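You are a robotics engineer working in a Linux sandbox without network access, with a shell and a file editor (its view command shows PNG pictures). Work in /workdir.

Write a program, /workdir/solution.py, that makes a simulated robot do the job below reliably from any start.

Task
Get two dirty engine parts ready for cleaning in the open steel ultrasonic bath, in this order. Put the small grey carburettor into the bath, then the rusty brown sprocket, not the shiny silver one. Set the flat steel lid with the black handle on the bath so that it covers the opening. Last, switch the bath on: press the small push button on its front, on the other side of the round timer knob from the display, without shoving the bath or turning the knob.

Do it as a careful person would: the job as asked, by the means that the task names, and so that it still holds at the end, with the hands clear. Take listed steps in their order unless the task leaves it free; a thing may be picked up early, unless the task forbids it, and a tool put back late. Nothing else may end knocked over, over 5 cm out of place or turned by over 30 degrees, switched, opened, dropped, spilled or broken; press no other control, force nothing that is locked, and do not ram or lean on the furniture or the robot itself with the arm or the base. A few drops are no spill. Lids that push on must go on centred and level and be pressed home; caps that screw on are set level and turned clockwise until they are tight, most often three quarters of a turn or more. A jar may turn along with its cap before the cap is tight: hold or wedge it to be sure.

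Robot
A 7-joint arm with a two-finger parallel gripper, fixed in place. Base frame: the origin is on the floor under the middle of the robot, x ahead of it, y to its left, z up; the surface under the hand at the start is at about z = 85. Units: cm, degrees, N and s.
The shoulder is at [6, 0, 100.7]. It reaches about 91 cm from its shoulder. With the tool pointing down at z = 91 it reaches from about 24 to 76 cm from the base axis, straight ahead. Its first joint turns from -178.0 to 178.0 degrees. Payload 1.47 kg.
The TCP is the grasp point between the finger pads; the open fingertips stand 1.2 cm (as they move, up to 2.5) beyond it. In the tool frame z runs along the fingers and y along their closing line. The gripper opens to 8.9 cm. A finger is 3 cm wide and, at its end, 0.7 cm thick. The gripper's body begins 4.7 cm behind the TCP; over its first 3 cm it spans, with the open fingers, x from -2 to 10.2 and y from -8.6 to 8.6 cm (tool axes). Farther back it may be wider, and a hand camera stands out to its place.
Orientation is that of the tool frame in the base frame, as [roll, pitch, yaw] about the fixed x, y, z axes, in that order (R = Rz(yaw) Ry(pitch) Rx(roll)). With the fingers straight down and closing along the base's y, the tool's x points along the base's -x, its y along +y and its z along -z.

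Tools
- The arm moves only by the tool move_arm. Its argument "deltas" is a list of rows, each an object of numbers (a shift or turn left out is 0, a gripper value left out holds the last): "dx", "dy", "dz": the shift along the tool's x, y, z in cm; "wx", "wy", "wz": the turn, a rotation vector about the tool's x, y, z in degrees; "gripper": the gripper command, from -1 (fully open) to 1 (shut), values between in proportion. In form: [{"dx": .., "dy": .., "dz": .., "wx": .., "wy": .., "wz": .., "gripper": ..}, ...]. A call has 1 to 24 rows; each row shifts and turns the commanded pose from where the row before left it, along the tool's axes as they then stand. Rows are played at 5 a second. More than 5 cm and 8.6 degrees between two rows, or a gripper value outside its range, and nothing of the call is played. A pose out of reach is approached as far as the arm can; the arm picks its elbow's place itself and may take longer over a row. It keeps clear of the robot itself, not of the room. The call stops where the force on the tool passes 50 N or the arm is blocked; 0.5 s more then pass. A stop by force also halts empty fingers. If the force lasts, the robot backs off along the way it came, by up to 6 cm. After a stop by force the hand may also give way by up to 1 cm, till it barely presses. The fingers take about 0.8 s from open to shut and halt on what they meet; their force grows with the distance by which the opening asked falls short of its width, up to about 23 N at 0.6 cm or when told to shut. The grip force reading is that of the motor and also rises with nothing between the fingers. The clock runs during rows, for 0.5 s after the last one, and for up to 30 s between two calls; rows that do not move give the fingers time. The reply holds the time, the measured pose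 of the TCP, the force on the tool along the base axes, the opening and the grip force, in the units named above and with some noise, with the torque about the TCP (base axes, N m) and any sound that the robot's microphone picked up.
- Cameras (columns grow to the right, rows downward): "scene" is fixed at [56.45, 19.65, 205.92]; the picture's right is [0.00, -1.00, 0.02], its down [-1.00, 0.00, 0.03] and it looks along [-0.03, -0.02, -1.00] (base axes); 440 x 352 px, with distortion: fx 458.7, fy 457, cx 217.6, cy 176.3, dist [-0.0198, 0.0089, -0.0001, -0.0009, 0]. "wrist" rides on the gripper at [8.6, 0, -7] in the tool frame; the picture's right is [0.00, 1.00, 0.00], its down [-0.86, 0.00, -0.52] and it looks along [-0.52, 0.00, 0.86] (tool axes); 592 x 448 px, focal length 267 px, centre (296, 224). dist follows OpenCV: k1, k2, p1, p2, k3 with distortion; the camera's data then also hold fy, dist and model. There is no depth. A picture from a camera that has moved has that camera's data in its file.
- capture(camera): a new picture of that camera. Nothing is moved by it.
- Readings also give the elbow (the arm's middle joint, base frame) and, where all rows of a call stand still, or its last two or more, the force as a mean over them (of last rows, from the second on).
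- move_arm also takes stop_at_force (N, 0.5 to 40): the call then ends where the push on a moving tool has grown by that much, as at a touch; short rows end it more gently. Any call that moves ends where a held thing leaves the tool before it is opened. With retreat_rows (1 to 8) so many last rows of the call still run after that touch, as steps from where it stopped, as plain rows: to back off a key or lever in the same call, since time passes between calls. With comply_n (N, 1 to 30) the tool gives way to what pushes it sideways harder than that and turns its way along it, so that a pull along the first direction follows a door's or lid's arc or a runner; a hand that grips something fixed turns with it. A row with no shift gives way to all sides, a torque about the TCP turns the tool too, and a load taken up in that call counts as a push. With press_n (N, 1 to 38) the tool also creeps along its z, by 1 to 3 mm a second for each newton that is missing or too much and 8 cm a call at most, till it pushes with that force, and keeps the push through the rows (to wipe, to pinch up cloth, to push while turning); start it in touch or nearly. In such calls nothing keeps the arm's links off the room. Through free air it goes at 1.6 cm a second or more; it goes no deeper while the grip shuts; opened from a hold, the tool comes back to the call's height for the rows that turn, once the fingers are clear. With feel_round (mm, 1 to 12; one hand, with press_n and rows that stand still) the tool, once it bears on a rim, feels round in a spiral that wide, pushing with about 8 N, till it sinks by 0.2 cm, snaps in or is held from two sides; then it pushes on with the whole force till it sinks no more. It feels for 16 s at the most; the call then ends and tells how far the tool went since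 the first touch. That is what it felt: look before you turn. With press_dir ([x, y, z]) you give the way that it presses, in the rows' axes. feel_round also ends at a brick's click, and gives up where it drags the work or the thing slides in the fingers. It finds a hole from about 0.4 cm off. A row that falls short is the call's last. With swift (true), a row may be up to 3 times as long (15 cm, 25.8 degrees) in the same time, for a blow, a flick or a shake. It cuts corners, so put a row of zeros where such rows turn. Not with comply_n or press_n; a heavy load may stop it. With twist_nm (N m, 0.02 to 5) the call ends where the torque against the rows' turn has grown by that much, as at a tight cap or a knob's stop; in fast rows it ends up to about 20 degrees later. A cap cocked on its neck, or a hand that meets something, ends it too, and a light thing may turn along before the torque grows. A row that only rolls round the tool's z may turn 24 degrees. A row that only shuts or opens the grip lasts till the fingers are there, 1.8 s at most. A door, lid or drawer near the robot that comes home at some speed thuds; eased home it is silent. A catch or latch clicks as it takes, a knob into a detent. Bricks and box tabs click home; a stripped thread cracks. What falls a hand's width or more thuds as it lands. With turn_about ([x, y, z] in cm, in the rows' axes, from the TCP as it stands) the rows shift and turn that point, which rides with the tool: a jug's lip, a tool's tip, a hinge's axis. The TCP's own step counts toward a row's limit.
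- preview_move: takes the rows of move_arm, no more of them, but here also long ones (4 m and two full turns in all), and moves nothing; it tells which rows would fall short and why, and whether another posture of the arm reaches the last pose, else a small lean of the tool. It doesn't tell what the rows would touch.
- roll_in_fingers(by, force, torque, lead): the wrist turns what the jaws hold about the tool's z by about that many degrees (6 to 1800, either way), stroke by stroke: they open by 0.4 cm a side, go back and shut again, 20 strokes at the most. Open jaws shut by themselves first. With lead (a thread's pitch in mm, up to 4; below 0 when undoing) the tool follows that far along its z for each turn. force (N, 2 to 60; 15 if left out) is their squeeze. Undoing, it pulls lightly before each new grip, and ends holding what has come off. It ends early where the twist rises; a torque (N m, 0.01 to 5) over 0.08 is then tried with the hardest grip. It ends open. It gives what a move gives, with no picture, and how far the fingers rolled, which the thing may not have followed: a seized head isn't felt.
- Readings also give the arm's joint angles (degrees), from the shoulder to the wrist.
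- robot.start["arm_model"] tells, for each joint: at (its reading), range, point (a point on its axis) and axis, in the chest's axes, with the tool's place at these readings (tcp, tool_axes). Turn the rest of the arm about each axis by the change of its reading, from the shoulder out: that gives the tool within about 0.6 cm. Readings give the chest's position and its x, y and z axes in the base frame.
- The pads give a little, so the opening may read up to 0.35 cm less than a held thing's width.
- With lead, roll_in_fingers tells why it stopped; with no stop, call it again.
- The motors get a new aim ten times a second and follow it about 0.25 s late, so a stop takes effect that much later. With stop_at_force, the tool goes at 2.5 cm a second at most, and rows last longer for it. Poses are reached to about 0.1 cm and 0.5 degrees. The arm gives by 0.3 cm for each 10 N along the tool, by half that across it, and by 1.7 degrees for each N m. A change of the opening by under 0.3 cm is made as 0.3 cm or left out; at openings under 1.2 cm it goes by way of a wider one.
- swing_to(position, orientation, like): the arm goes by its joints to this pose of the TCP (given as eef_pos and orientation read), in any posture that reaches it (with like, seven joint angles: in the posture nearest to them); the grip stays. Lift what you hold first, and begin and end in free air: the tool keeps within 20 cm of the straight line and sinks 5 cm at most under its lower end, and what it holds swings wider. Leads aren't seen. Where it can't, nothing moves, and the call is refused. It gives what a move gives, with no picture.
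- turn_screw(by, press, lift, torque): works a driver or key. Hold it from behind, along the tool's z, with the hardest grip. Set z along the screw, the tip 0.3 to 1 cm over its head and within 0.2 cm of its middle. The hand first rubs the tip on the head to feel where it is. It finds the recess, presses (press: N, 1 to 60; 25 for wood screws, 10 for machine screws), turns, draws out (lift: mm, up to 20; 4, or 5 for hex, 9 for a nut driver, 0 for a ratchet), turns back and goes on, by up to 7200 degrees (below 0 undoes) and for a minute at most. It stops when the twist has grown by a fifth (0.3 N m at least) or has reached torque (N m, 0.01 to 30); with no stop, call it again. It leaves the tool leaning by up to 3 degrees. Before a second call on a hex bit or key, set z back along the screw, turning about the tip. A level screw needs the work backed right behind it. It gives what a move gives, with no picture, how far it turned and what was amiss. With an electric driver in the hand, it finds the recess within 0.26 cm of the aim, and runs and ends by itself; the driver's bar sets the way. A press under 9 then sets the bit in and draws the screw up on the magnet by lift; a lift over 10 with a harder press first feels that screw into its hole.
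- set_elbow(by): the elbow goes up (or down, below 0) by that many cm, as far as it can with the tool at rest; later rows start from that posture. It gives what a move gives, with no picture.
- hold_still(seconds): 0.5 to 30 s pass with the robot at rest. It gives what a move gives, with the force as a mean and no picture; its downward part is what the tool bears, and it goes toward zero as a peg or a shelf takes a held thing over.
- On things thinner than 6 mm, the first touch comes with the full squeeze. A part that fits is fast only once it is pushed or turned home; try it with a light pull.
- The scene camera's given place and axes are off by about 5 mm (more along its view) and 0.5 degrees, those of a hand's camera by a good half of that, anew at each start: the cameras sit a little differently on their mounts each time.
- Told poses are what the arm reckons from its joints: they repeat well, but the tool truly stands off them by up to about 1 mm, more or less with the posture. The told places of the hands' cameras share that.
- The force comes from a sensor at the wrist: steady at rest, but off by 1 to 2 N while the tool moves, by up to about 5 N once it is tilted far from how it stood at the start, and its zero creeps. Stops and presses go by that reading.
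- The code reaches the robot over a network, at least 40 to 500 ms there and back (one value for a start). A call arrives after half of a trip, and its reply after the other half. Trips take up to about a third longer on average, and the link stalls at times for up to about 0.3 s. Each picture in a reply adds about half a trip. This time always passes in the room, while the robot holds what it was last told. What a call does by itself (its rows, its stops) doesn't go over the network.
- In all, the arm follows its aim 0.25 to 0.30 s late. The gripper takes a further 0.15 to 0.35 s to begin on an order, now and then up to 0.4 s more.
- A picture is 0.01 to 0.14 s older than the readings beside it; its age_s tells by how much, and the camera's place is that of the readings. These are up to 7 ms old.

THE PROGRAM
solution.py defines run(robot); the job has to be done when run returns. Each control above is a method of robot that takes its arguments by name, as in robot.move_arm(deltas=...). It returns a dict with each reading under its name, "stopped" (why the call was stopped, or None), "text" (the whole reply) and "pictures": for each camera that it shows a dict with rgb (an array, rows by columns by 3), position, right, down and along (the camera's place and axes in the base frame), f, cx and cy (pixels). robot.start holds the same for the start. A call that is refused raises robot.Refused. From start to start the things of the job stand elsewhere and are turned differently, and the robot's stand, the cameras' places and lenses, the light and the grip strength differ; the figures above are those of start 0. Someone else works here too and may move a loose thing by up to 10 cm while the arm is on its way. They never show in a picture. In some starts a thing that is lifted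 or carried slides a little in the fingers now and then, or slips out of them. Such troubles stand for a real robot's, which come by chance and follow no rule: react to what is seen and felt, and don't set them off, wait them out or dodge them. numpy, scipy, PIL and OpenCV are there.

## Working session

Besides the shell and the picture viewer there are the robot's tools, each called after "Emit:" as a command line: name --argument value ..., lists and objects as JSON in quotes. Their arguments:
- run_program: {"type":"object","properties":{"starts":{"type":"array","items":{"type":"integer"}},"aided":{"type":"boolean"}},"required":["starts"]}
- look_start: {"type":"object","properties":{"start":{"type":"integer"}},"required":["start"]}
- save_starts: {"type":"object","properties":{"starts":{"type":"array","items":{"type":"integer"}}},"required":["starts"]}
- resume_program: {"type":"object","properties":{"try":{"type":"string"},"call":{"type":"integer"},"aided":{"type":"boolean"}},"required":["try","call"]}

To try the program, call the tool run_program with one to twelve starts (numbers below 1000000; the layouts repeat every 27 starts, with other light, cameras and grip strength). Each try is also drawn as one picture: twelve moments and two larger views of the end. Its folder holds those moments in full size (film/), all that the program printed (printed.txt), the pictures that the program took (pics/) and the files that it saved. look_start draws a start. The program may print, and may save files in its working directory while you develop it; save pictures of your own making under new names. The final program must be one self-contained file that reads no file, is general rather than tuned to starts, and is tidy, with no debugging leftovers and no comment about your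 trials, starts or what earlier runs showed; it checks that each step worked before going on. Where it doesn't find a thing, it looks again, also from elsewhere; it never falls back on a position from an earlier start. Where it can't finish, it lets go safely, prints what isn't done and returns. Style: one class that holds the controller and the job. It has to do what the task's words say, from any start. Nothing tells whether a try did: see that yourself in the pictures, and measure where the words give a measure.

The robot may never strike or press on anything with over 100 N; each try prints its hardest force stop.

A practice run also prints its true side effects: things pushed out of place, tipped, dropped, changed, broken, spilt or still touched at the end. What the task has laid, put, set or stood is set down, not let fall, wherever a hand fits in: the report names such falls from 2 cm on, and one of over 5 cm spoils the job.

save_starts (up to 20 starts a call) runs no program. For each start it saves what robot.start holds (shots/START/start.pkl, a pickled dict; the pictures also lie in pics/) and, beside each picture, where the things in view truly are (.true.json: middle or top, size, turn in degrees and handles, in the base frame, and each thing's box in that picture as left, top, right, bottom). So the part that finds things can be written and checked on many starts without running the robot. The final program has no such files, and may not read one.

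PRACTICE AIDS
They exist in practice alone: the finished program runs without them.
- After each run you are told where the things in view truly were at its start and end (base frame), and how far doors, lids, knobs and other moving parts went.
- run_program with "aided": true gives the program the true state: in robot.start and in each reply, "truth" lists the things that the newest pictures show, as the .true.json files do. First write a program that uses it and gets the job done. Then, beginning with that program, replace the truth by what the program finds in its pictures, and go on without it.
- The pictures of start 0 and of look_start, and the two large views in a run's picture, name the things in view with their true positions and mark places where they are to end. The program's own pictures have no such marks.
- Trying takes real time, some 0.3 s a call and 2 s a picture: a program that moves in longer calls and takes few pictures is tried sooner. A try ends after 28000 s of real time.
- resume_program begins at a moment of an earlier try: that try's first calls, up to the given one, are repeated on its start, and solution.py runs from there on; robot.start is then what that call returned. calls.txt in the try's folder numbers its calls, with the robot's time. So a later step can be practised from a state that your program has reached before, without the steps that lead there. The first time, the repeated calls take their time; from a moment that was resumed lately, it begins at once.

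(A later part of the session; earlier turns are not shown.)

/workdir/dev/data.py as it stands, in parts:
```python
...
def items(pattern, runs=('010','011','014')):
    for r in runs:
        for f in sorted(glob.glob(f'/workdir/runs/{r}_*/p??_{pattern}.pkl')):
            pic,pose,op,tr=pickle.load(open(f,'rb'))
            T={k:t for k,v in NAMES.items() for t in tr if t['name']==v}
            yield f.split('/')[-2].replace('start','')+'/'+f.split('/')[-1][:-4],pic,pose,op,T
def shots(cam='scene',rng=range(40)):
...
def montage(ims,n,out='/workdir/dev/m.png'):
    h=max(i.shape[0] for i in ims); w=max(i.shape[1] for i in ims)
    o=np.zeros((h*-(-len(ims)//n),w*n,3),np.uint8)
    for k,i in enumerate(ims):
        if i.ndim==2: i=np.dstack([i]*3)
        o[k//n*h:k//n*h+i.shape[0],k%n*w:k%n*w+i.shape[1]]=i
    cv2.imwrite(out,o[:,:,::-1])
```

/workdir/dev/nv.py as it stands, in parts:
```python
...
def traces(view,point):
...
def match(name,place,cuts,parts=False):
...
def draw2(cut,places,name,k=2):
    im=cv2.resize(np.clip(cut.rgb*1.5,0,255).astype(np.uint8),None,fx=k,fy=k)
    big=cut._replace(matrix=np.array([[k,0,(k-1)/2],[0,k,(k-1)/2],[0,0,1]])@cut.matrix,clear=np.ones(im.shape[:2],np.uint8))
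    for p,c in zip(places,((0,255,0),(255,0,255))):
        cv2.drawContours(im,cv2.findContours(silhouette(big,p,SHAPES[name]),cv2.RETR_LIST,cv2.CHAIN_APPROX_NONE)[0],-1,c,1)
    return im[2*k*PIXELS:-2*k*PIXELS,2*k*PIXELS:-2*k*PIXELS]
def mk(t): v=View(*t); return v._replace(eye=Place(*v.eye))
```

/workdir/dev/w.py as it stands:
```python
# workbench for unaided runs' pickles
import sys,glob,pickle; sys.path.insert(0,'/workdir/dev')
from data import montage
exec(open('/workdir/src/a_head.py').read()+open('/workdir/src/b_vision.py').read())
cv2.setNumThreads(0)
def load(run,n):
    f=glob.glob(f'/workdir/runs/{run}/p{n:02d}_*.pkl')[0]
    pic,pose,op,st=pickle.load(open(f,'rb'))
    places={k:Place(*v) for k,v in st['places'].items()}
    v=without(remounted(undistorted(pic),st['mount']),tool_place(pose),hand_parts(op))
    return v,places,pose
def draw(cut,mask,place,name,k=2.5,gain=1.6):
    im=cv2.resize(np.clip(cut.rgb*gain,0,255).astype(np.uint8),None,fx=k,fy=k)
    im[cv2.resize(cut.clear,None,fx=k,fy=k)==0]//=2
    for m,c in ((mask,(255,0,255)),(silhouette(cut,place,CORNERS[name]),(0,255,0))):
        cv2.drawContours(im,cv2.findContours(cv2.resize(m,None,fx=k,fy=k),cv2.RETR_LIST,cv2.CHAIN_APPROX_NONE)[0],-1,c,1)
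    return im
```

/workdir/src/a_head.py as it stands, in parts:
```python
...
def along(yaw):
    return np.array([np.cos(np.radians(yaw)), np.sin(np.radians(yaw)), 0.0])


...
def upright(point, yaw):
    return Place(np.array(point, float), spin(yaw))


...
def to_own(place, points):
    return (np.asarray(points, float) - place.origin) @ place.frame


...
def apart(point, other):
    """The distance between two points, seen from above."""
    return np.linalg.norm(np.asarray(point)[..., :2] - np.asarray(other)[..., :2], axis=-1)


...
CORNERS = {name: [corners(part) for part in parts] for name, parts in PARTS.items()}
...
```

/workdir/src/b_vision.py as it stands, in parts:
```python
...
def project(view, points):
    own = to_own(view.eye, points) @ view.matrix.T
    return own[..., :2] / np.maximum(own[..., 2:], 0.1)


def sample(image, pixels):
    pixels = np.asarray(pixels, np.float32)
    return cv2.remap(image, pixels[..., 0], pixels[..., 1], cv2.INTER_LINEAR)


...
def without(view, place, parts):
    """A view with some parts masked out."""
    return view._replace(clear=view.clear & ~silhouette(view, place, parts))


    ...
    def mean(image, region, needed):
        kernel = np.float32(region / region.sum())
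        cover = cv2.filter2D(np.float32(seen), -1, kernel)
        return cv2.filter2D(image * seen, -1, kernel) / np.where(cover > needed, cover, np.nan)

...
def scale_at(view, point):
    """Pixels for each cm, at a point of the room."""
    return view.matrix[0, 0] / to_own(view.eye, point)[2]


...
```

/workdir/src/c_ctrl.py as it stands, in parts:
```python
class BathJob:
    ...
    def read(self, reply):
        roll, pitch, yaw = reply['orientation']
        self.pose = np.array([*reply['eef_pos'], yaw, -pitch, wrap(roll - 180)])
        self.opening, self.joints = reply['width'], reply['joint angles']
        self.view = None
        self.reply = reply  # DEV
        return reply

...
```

```bash
cd /workdir/dev; cat mkset.py; echo -----; cat mkset2.py; echo ----; cat mkset3.py; cat data.py; ls ../runs/031_start130; cat ../runs/031_start130/log.txt | grep -v '^play' | cut -c1-200 | tail -70
```

```text
# test set of close views: (tag, name, view(unhidden), true place or None, centre)
from w import *
from data import items,shots
mounts=pickle.load(open('mounts.pkl','rb'))
L={n:T for n,s,p,T in shots(rng=range(27))}
out=[]
import re
for d in sorted(glob.glob('/workdir/runs/02[345]_*')+glob.glob('/workdir/runs/031_*')):
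    run=d.split('/')[-1]; T=L[int(run.split('start')[1])%27]
    log=open(d+'/log.txt').read().split('\n'); pic=None; group=[]
    for l in log:
        m=re.match(r'pic (\d+) (\S+)',l)
        if m: pic=int(m[1]); tag=m[2]
        m=re.match(r'part (\w+) ([\d.]+) \[(.*?)\] ([\d.]+)',l)
        if m:
            if tag!='look_from_measure_part' : group=[]; out.append([run,m[1],group,None])
            if pic not in group: group.append(pic)
            out[-1][3]=(float(m[2]),np.array(m[3].split(),float),float(m[4]))
res=[]
for run,name,group,(sc,o,tilt) in out:
    T=L[int(run.split('start')[1])%27][name]
    true=None
    if apart(T['centre'],o)<1 and tilt<1: true=rested(name,upright([*T['centre'][:2],0],T['yaw']),85)
    if run=='031_start119' and apart(o,[68.7,11.9])<4: true=rested(name,upright([68.7,11.9,0],108),85)
    key=(run,name,tuple(np.round(o[:2]/4)))
    if key in [r[0] for r in res]: continue
    views=[]
    for n in group:
        v,pl,_=load(run,n); views.append(without(v,pl['bath'],CORNERS['bath']))
    res.append((key,name,[tuple(v._replace(eye=tuple(v.eye))) for v in views],None if true is None else tuple(true),sc,o,tilt,group))
    if true is None and name=='carburettor' or sc<.8: print(run,name,group,sc,o,tilt,true is not None)
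pickle.dump(res,open('set1.pkl','wb')); print(len(res))
-----
from w import *
from data import items,shots
import collections
mounts=pickle.load(open('mounts.pkl','rb'))
def bath_of(T):
    b=upright([*T['bath']['centre'][:2],85],T['bath']['yaw'])
    return upright(b.origin,T['bath']['yaw']+180) if to_own(b,[6,0,0])[1]>0 else b
out=[]; L={}
def add(tag,v,b,T):
    v=without(v,b,CORNERS['bath']); P={}
    for k in ('carburettor','sprocket'):
        if k in T and T[k]['centre'][2]<90:
            c=np.array(T[k]['centre'])
            ring=c+np.array([2*along(a) for a in range(0,360,45)]); 
            vis=sample(v.clear,project(v,ring[None])).mean()*(to_own(v.eye,c)[2]>5)
            P[k]=(c,vis)
    out.append((tag,tuple(v._replace(eye=tuple(v.eye))),tuple(b),P))
for n,s,p,T in shots(rng=range(100)):
    if n<27: L[n]=T
    r=s['orientation']; pose=np.array([*s['eef_pos'],r[2],-r[1],wrap(r[0]-180)])
    add('scene%d'%n,without(undistorted(p),tool_place(pose),[lattice([-6,11],[-9,9],[-16,2])]),bath_of(L[n%27]),L[n%27])
cnt=collections.Counter()
for tag,pic,pose,op,T in items('*'):
    n=int(tag.split('/')[0].split('_')[1]); cnt[tag.split('_',2)[2]]+=1
    if pose[2]>99 and op>5 and 'carburettor' in T and T['carburettor']['centre'][2]<90 and len(pic['rgb'])>400:
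        add(tag,without(remounted(undistorted(pic),mounts.get(tag.split('/')[0],np.zeros(3))),tool_place(pose),hand_parts(op)),bath_of(L[n%27]),T)
for run,ns in (('031_start122',range(1,24)),('031_start125',range(1,20)),('031_start128',range(1,18)),('031_start119',range(6,11))):
    T=dict(L[int(run[9:])%27])
    if '119' in run: T['carburettor']=dict(centre=[68.7,11.9,89.3])
    for n in ns: add(f'{run}/{n}',load(run,n)[0],bath_of(T),T)
pickle.dump(out,open('set2.pkl','wb')); print(len(out),cnt)
----
from w import *
from data import items,shots
mounts=pickle.load(open('mounts.pkl','rb'))
L={n:T for n,s,p,T in shots(rng=range(27))}
def bath_of(T):
    b=upright([*T['bath']['centre'][:2],85],T['bath']['yaw'])
    return upright(b.origin,T['bath']['yaw']+180) if to_own(b,[6,0,0])[1]>0 else b
out=[]
for key,name,views,true,sc,o,tilt,group in pickle.load(open('set1.pkl','rb')):
    if name=='carburettor' and true is not None:
        for v,n in zip(views,group): out.append((f'{key[0]}/{n}',v,true))
for pat in ('carburettor_look','carb_around'):
  for tag,pic,pose,op,T in items(pat):
    t=T.get('carburettor')
    if t and t['tilt']<2 and t['centre'][2]<90:
        v=without(remounted(undistorted(pic),mounts.get(tag.split('/')[0],np.zeros(3))),tool_place(pose),hand_parts(op))
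        v=without(v,bath_of(L[int(tag.split('/')[0].split('_')[1])]),CORNERS['bath'])
        out.append((tag,tuple(v._replace(eye=tuple(v.eye))),tuple(rested('carburettor',upright([*t['centre'][:2],0],t['yaw']),85))))
pickle.dump(out,open('set3.pkl','wb')); print(len(out))
for tag,pic,pose,op,T in items('*',('010','011','012','013','014','015','016')):
    t=T.get('carburettor')
    if t and t['tilt']>5 and t['centre'][2]<90: print(tag,t['tilt'],end='; ')
import glob,pickle,numpy as np,cv2,json
NAMES = {'bath': 'ultrasonic bath', 'lid': 'bath lid', 'sprocket': 'worn drive sprocket', 'carburettor': 'carburettor'}
def items(pattern, runs=('010','011','014')):
    for r in runs:
        for f in sorted(glob.glob(f'/workdir/runs/{r}_*/p??_{pattern}.pkl')):
            pic,pose,op,tr=pickle.load(open(f,'rb'))
            T={k:t for k,v in NAMES.items() for t in tr if t['name']==v}
            yield f.split('/')[-2].replace('start','')+'/'+f.split('/')[-1][:-4],pic,pose,op,T
def shots(cam='scene',rng=range(40)):
    for n in rng:
        s=pickle.load(open(f'/workdir/shots/{n}/start.pkl','rb'))
        T={}
        for c in ('scene','wrist'):
            for t in json.load(open(f'/workdir/shots/{n}/pics/000_{c}.true.json'))['things']:
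                for k,v in NAMES.items():
                    if t['name']==v: T[k]=t
        yield n,s,s['pictures'][cam],T
def montage(ims,n,out='/workdir/dev/m.png'):
    h=max(i.shape[0] for i in ims); w=max(i.shape[1] for i in ims)
    o=np.zeros((h*-(-len(ims)//n),w*n,3),np.uint8)
    for k,i in enumerate(ims):
        if i.ndim==2: i=np.dstack([i]*3)
        o[k//n*h:k//n*h+i.shape[0],k%n*w:k%n*w+i.shape[1]]=i
    cv2.imwrite(out,o[:,:,::-1])
calls.txt
film
film.png
log.txt
p01_look_from_find.pkl
p02_look_from_find.pkl
p03_look_from_measure_part.pkl
p04_confirm_take.pkl
p05_confirm_take.pkl
p06_look_from_check_bath.pkl
p07_look_from_find.pkl
p08_look_from_find.pkl
p09_confirm_take.pkl
p100_look_from_find.pkl
p101_look_from_find.pkl
p102_look_from_find.pkl
p103_look_from_find.pkl
p104_look_from_find.pkl
p105_look_from_clues.pkl
p106_look_from_clues.pkl
p107_look_from_clues.pkl
p108_look_from_clues.pkl
p109_look_from_clues.pkl
p10_confirm_take.pkl
p110_look_from_clues.pkl
p111_look_from_clues.pkl
p112_look_from_find.pkl
p11_look_from_check_bath.pkl
p12_look_from_find.pkl
p13_look_from_clues.pkl
p14_look_from_find.pkl
p15_look_from_find.pkl
p16_look_from_find.pkl
p17_look_from_find.pkl
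p18_look_from_find.pkl
p19_look_from_find.pkl
p20_look_from_find.pkl
p21_look_from_clues.pkl
p22_look_from_clues.pkl
p23_look_from_clues.pkl
p24_look_from_clues.pkl
p25_look_from_clues.pkl
p26_look_from_clues.pkl
p27_look_from_clues.pkl
p28_look_from_find.pkl
p29_look_from_check_bath.pkl
p30_look_from_clues.pkl
p31_look_from_find.pkl
p32_look_from_find.pkl
p33_look_from_find.pkl
p34_look_from_find.pkl
p35_look_from_find.pkl
p36_look_from_find.pkl
p37_look_from_find.pkl
p38_look_from_clues.pkl
p39_look_from_clues.pkl
p40_look_from_clues.pkl
p41_look_from_clues.pkl
p42_look_from_clues.pkl
p43_look_from_clues.pkl
p44_look_from_clues.pkl
p45_look_from_find.pkl
p46_look_from_check_bath.pkl
p47_look_from_clues.pkl
p48_look_from_find.pkl
p49_look_from_find.pkl
p50_look_from_find.pkl
p51_look_from_find.pkl
p52_look_from_find.pkl
p53_look_from_find.pkl
p54_look_from_find.pkl
p55_look_from_clues.pkl
p56_look_from_clues.pkl
p57_look_from_clues.pkl
p58_look_from_clues.pkl
p59_look_from_clues.pkl
p60_look_from_clues.pkl
p61_look_from_clues.pkl
p62_look_from_find.pkl
p63_look_from_check_bath.pkl
p64_look_from_clues.pkl
p65_look_from_find.pkl
p66_look_from_find.pkl
p67_look_from_find.pkl
p68_look_from_find.pkl
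p69_look_from_find.pkl
p70_look_from_find.pkl
p71_look_from_find.pkl
p72_look_from_clues.pkl
p73_look_from_clues.pkl
p74_look_from_clues.pkl
p75_look_from_clues.pkl
p76_look_from_clues.pkl
p77_look_from_clues.pkl
p78_look_from_clues.pkl
p79_look_from_find.pkl
p80_look_from_check_bath.pkl
p81_look_from_clues.pkl
p82_look_from_find.pkl
p83_look_from_find.pkl
p84_look_from_find.pkl
p85_look_from_find.pkl
p86_look_from_find.pkl
p87_look_from_find.pkl
p88_look_from_clues.pkl
p89_look_from_clues.pkl
p90_look_from_clues.pkl
p91_look_from_clues.pkl
p92_look_from_clues.pkl
p93_look_from_clues.pkl
p94_look_from_clues.pkl
p95_look_from_find.pkl
p96_look_from_check_bath.pkl
p97_look_from_clues.pkl
p98_look_from_find.pkl
p99_look_from_find.pkl
pics
printed.txt
solution.py
spot sprocket [(0.2, [10.5, -63.0, 85.0]), (0.16, [27.5, -79.5, 85.0])]
pic 84 look_from_find
spot sprocket [(0.26, [9.0, -68.0, 85.0]), (0.23, [14.5, -73.5, 85.0])]
pic 85 look_from_find
spot sprocket [(0.2, [5.5, -64.5, 85.0]), (0.15, [-15.0, -85.0, 85.0])]
pic 86 look_from_find
spot sprocket [(0.2, [-5.0, -67.5, 85.0]), (0.19, [-13.0, -75.5, 85.0]), (0.19, [3.5, -62.0, 85.0])]
pic 87 look_from_find
spot sprocket [(0.29, [12.0, -60.0, 85.0]), (0.21, [21.5, -67.5, 85.0]), (0.19, [29.0, -73.5, 85.0]), (0.17, [-18.5, -90.0, 85.0])]
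pic 88 look_from_clues
spot sprocket [(0.2, [18.0, -59.5, 85.0])]
pic 89 look_from_clues
spot sprocket []
pic 90 look_from_clues
spot sprocket [(0.21, [16.0, -58.0, 85.0])]
pic 91 look_from_clues
spot sprocket [(0.23, [3.0, -72.0, 85.0]), (0.2, [14.0, -57.5, 85.0]), (0.17, [-20.5, -96.0, 85.0])]
swing [ 17.39 -42.52 120.71 -75.     8.     0.  ] [ 17.41 -42.53 120.69 -75.1    8.1    0.  ] [-71.7, -8.9, -2.8, 88.9, -0.5, 91.9, 0.5] None
pic 92 look_from_clues
spot sprocket [(0.2, [15.0, -60.0, 85.0])]
swing [ 47.56  14.43 120.71  19.17  32.     0.  ] [ 47.56  14.47 120.72  19.1   31.9    0.2 ] [-15.8, -32.5, 23.7, 116.4, 20.8, 62.9, -15.6] None
pic 93 look_from_clues
spot sprocket []
swing [ 47.56  14.43 120.71  19.17   8.     0.  ] [ 47.57  14.44 120.69  19.1    8.1    0.  ] [19.1, -8.9, 0.0, 88.9, 0.0, 91.9, 0.0] None
pic 94 look_from_clues
spot sprocket [(0.2, [22.0, -62.5, 85.0])]
pic 95 look_from_find
spot sprocket [(0.18, [-1.0, -67.5, 85.0])]
spot sprocket [(0.17, [40.5, -87.0, 85.0])]
SETBACK the sprocket is not to be seen
swing [ 60.84 -39.65 117.55 -35.9   20.1    0.  ] [ 60.78 -39.66 117.59 -35.9   19.9   -0.2 ] [-35.4, 35.0, -1.0, 39.7, 0.5, 85.4, -0.1] None
pic 96 look_from_check_bath
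tank sprocket []
pic 97 look_from_clues
spot sprocket [(0.23, [17.0, -58.5, 85.0]), (0.19, [0.5, -74.5, 85.0])]
pic 98 look_from_find
spot sprocket [(0.18, [2.0, -70.0, 85.0])]
pic 99 look_from_find
spot sprocket [(0.2, [11.0, -63.0, 85.0]), (0.2, [32.0, -71.5, 85.0])]
pic 100 look_from_find
spot sprocket [(0.26, [8.0, -67.5, 85.0]), (0.23, [17.5, -77.0, 85.0]), (0.16, [-9.5, -81.5, 85.0])]
pic 101 look_from_find
spot sprocket []
pic 102 look_from_find
spot sprocket [(0.19, [6.5, -65.0, 85.0]), (0.16, [-13.5, -84.5, 85.0]), (0.15, [25.5, -83.5, 85.0])]
part sprocket 0.0 [  6.5 -65.   85. ] 0.0
pic 103 look_from_find
spot sprocket [(0.21, [-9.0, -67.0, 85.0]), (0.19, [-13.5, -71.5, 85.0]), (0.17, [5.5, -63.0, 85.0])]
pic 104 look_from_find
spot sprocket [(0.3, [12.0, -60.0, 85.0]), (0.22, [21.5, -67.5, 85.0]), (0.16, [29.0, -73.5, 85.0])]
pic 105 look_from_clues
spot sprocket [(0.21, [18.0, -59.5, 85.0])]
pic 106 look_from_clues
spot sprocket []
pic 107 look_from_clues
spot sprocket [(0.21, [16.0, -58.0, 85.0])]
pic 108 look_from_clues
spot sprocket [(0.23, [3.0, -72.0, 85.0]), (0.18, [14.0, -57.5, 85.0]), (0.16, [-20.0, -96.0, 85.0])]
pic 109 look_from_clues
spot sprocket [(0.22, [15.0, -60.5, 85.0])]
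pic 110 look_from_clues
spot sprocket []
swing [ 47.56  14.43 120.71  19.17   8.     0.  ] [ 47.52  14.45 120.72  19.3    7.8   -0.1 ] [17.9, -8.8, 1.1, 88.6, 0.1, 92.4, -0.2] None
pic 111 look_from_clues
spot sprocket []
spot sprocket [(0.17, [11.0, -84.5, 85.0]), (0.15, [40.5, -87.0, 85.0])]
pic 112 look_from_find
spot sprocket [(0.28, [-0.5, -59.5, 85.0]), (0.25, [-13.5, -73.0, 85.0]), (0.21, [41.0, -90.5, 85.0]), (0.19, [9.5, -58.5, 85.0])]
SETBACK the sprocket is not to be seen
swing [ 26.   -34.66 118.71 -60.     0.     0.  ] [ 25.99 -34.7  118.72 -59.8    0.2   -0.2 ] [-58.8, -10.7, -0.9, 91.9, -0.3, 98.7, 0.0] None
```

```bash
cd /workdir/dev; python3 - <<'E'
from w import *
ims=[load('031_start130',n)[0].rgb for n in (8,12,13,15)]
montage(ims,2)
E
grep -v '^play' ../runs/031_start130/log.txt | sed -n 28,60p | cut -c1-200
```

```text
pic 6 look_from_check_bath
tank carburettor [(0.38, [70.5, -38.0, 94.8])]
IN TANK carburettor 0.87 [ 70.67 -37.17  94.85] [-7.76 -0.94  9.85] 0.0
pic 7 look_from_find
spot bath [(0.83, [66.0, -43.5, 85.0]), (0.46, [70.5, -38.5, 85.0]), (0.29, [76.0, -54.0, 85.0])]
bath 1.0 [-0.08  0.02  0.03]
FOUND bath [ 65.84 -43.24  85.  ] -135.1 0.0
tank sprocket []
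pic 8 look_from_find
spot sprocket [(0.65, [53.0, -34.5, 85.0])]
part sprocket 0.92 [ 52.77 -34.5   85.  ] 0.0
FOUND sprocket [ 52.77 -34.5   85.  ] 0.0 0.0
grasp sprocket Grasp(merit=np.float64(4.74018074778009), pose=array([ 52.43, -33.72,  87.56, 113.6 ,   0.  ,   0.  ]), width=6.1, opening=7.8) 4.74
opening 7.8 7.81 0.1 [-0.1, 0.3, 0.5] [ 48.76 -32.16 104.51 -36.9   20.1    0.  ]
pic 9 confirm_take
confirm sprocket 0.87
pic 10 confirm_take
confirm sprocket 0.85
opening 4.7 6.02 22.5 [0.1, 0.9, 1.0] [ 52.41 -33.69  87.11 113.6    0.1    0.1 ]
berth [ 65.53 -46.13  94.46 -45.1   13.5    0.  ] [2.25 1.82 9.46] (array([-0.78, -1.5 ,  6.5 ]), array([5.31, 4.4 , 7.91])) [0.25 0.45 0.71 1.34 1.8  2.16 2.86 2.7  2.35 2.72 3.57] [0.48 0.22 0.72 1.
SETBACK the sprocket slipped out of the fingers
swing [ 60.84 -39.65 117.55 -35.9   20.1    0.  ] [ 60.84 -39.65 117.63 -36.    20.    -0.1 ] [-35.4, 35.1, -0.8, 39.5, 0.4, 85.4, 0.0] None
opening 8.9 8.83 0.1 [-0.3, 0.3, 0.3] [ 60.83 -39.65 117.55 -36.    20.1    0.  ]
pic 11 look_from_check_bath
tank sprocket []
pic 12 look_from_find
spot sprocket []
pic 13 look_from_clues
spot sprocket [(0.24, [17.0, -58.5, 85.0]), (0.2, [0.5, -74.5, 85.0])]
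pic 14 look_from_find
spot sprocket [(0.17, [2.5, -70.0, 85.0])]
pic 15 look_from_find
spot sprocket [(0.2, [10.5, -63.5, 85.0]), (0.2, [32.0, -71.5, 85.0]), (0.17, [29.5, -80.0, 85.0])]
```

View /workdir/dev/m.png

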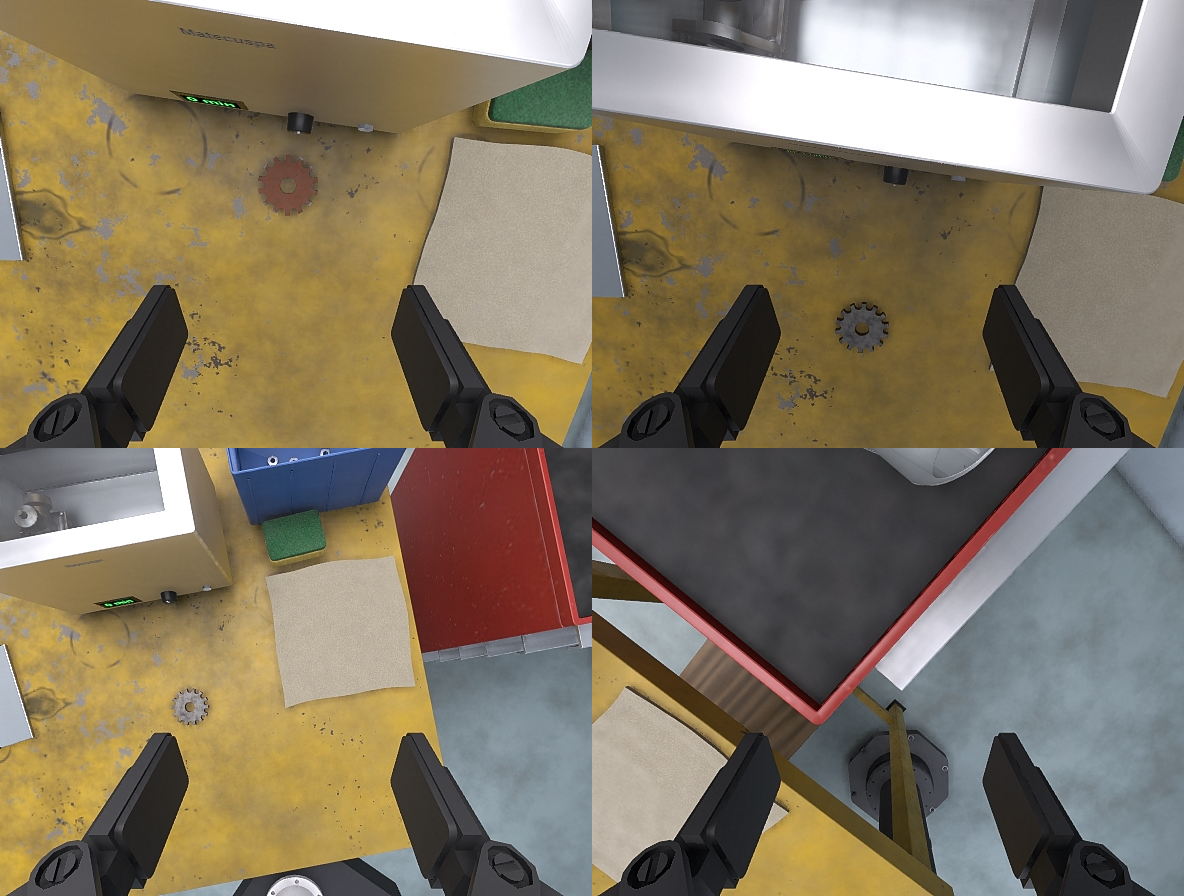

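```bash
cd /workdir/dev; python3 - <<'E'
import json
print([(t['name'],t.get('size')) for t in json.load(open('/workdir/shots/0/pics/000_scene.true.json'))['things']])
E
cat > mkset4.py <<'E'
from w import *
import json,re
from data import items,shots
def things(n):
    T={}
    for c in ('scene','wrist'):
        for t in json.load(open(f'/workdir/shots/{n%27}/pics/000_{c}.true.json'))['things']: T[t['name']]=t
    return T
out=[]
for d in sorted(glob.glob('/workdir/runs/02[345]_*')+glob.glob('/workdir/runs/031_*')):
    run=d.split('/')[-1]; T=things(int(run.split('start')[1]))
    log=open(d+'/log.txt').read().split('\n'); pic=None; gone=False; last=0
    for l in log:
        m=re.match(r'pic (\d+) (\S+)',l)
        if l.startswith('opening 4.7'): gone=True
        if not m: continue
        n=int(m[1])
        if n>30: break
        v,pl,pose=load(run,n)
        if 'bath' not in pl: continue
        v=without(v,pl['bath'],CORNERS['bath'])
        C=[(k,np.array([*t['centre'][:2],85.])) for k,t in T.items() if 'sprocket' in k and not ('worn' in k and gone)]
        if run=='031_start130' and n>11:
            C.append(('flip',None))
        for k,c in C:
            if c is None:
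                v0=load(run,12)[0]; ray=v0.eye.frame@np.linalg.solve(v0.matrix,[270,327,1]); c=v0.eye.origin+ray*(85.6-v0.eye.origin[2])/ray[2]; c[2]=85
            ring=c+np.array([3*along(a) for a in range(0,360,30)])
            vis=sample(v.clear,project(v,ring[None])).mean()*(to_own(v.eye,c)[2]>5)
            if vis>.5 and scale_at(v,c)>5.5 and apart(c,v.eye.origin)<.9*(v.eye.origin[2]-85): out.append((f'{run}/{n}/{m[2]}',k,tuple(v._replace(eye=tuple(v.eye))),c,vis))
pickle.dump(out,open('set4.pkl','wb'))
import collections; print(collections.Counter((o[1],o[0].split('/')[2]) for o in out))
E
python3 mkset4.py
```

```text
[('carburettor', [7.1, 6.0, 8.6]), ('ultrasonic bath', [27.0, 17.6, 18.0]), ('worn drive sprocket', [6.1, 6.1, 0.6]), ('bath lid', [26.2, 16.8, 3.1]), ('ultrasonic bath power button', None)]
Counter({('worn drive sprocket', 'look_from_measure_part'): 32, ('worn drive sprocket', 'look_from_find'): 32, ('worn drive sprocket', 'confirm_take'): 23, ('worn drive sprocket', 'look_from_close_in'): 22, ('worn drive sprocket', 'look_from_check_bath'): 19, ('worn drive sprocket', 'look_from_clues'): 7, ('flip', 'look_from_clues'): 7, ('flip', 'look_from_find'): 1, ('flip', 'look_from_check_bath'): 1})
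```

```bash
cd /workdir/dev; python3 - <<'E'
from w import *
from data import shots
montage([p['rgb'] for n,s,p,T in shots(rng=[0,5,11,14,20,22])],3)
E
```

```text
(no output)
```

View /workdir/dev/m.png

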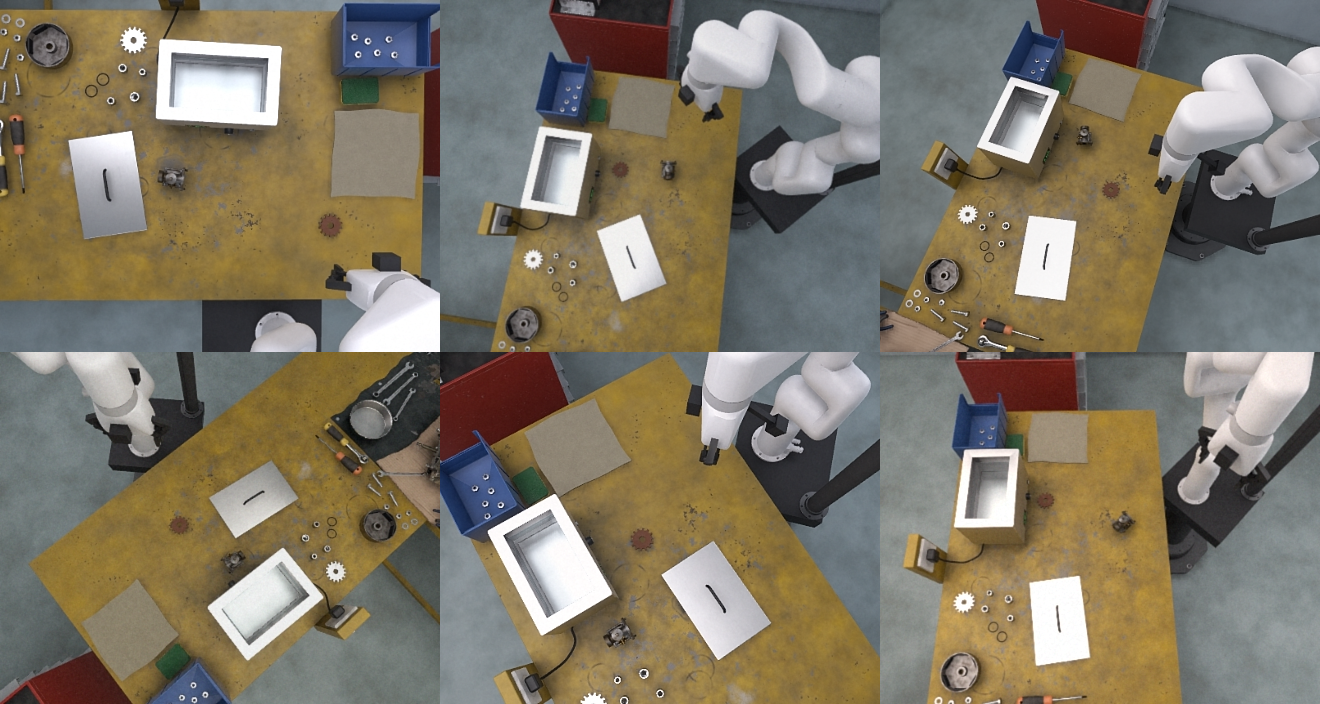

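```bash
cd /workdir/dev; cat > t26.py <<'E'
from nv import *
import nv,time
from multiprocessing import Pool
S=pickle.load(open('set4.pkl','rb'))
def fits(g,cuts,level):
    return max((match('sprocket',upright([*g[:2],level],y),cuts) for y in np.arange(0,360/14,3.7)),key=lambda f:f[0])
def one(i):
    cv2.setNumThreads(1)
    tag,k,v,c,vis=S[i]; g=c+along(i*77)*.8
    cuts=[traces(mk(v),g)]
    s,q=fits(g,cuts,85); s,q,e=match('sprocket',q,cuts,True)
    return tag,k,s,e,apart(q.origin,c),draw2(cuts[0][0],[q],'sprocket'),cuts[0][1],vis,scale_at(mk(v),c)
t=time.time()
with Pool(2) as p: R=p.map(one,range(len(S)))
print(time.time()-t)
for k in (2,3,4): print(np.percentile([r[k] for r in R],[0,2,5,10,25,50,75,90,95,98,100]).round(2))
R.sort(key=lambda r:r[2])
for r in R[:16]+[r for r in R if r[1]=='flip']: print(r[0],r[1][:4],*[round(float(x),2) for x in (r[2],r[3],r[4],r[7],r[8])])
X=R[:8]+R[-3:]+[r for r in R if r[1]=='flip'][:5]
montage([r[5] for r in X[:8]]+[cv2.resize(((r[6][14:-14,14:-14]+1)*127).astype(np.uint8),None,fx=2,fy=2) for r in X[:8]]+[r[5] for r in X[8:]]+[cv2.resize(((r[6][14:-14,14:-14]+1)*127).astype(np.uint8),None,fx=2,fy=2) for r in X[8:]],8)
E
python3 t26.py
```

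```text
3.5327837467193604
[-0.28 -0.1  -0.07  0.    0.24  0.38  0.45  0.51  0.55  0.56  0.58]
[0.02 0.19 0.21 0.25 0.28 0.31 0.34 0.36 0.37 0.38 0.42]
[0.02 0.03 0.04 0.06 0.09 0.13 0.19 0.26 0.29 0.33 1.05]
025_start1/17/look_from_find worn -0.28 0.02 0.97 1.0 9.28
025_start1/18/look_from_find worn -0.28 0.02 1.05 1.0 10.56
023_start2/10/look_from_close_in worn -0.1 0.19 0.09 1.0 9.31
031_start125/7/look_from_find worn -0.1 0.2 0.16 1.0 9.36
024_start7/8/look_from_close_in worn -0.09 0.2 0.07 1.0 9.33
031_start130/8/look_from_find worn -0.08 0.21 0.05 1.0 9.37
025_start8/8/look_from_find worn -0.08 0.22 0.1 1.0 9.33
024_start3/8/look_from_close_in worn -0.07 0.21 0.08 1.0 9.23
031_start125/8/look_from_find worn -0.07 0.21 0.11 1.0 9.05
025_start1/13/look_from_find worn -0.06 0.23 0.11 1.0 9.3
031_start122/25/look_from_find worn -0.06 0.21 0.13 1.0 9.04
031_start125/5/look_from_find worn -0.03 0.25 0.12 1.0 9.21
025_start10/8/look_from_find worn -0.03 0.26 0.11 1.0 9.28
031_start129/8/look_from_find worn -0.02 0.25 0.09 1.0 9.35
031_start128/24/look_from_find worn -0.01 0.27 0.03 1.0 9.38
031_start122/9/look_from_clues worn 0.03 0.28 0.06 1.0 5.78
031_start130/23/look_from_clues flip 0.39 0.27 0.12 1.0 6.22
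031_start130/22/look_from_clues flip 0.39 0.27 0.23 1.0 5.81
031_start130/13/look_from_clues flip 0.39 0.24 0.14 0.92 5.8
031_start130/30/look_from_clues flip 0.42 0.27 0.2 0.92 5.81
031_start130/24/look_from_clues flip 0.43 0.33 0.16 0.58 5.82
031_start130/21/look_from_clues flip 0.46 0.3 0.19 1.0 6.11
031_start130/29/look_from_check_bath flip 0.54 0.33 0.19 1.0 5.76
031_start130/12/look_from_find flip 0.55 0.36 0.21 1.0 8.41
031_start130/25/look_from_clues flip 0.56 0.29 0.1 1.0 5.73
```

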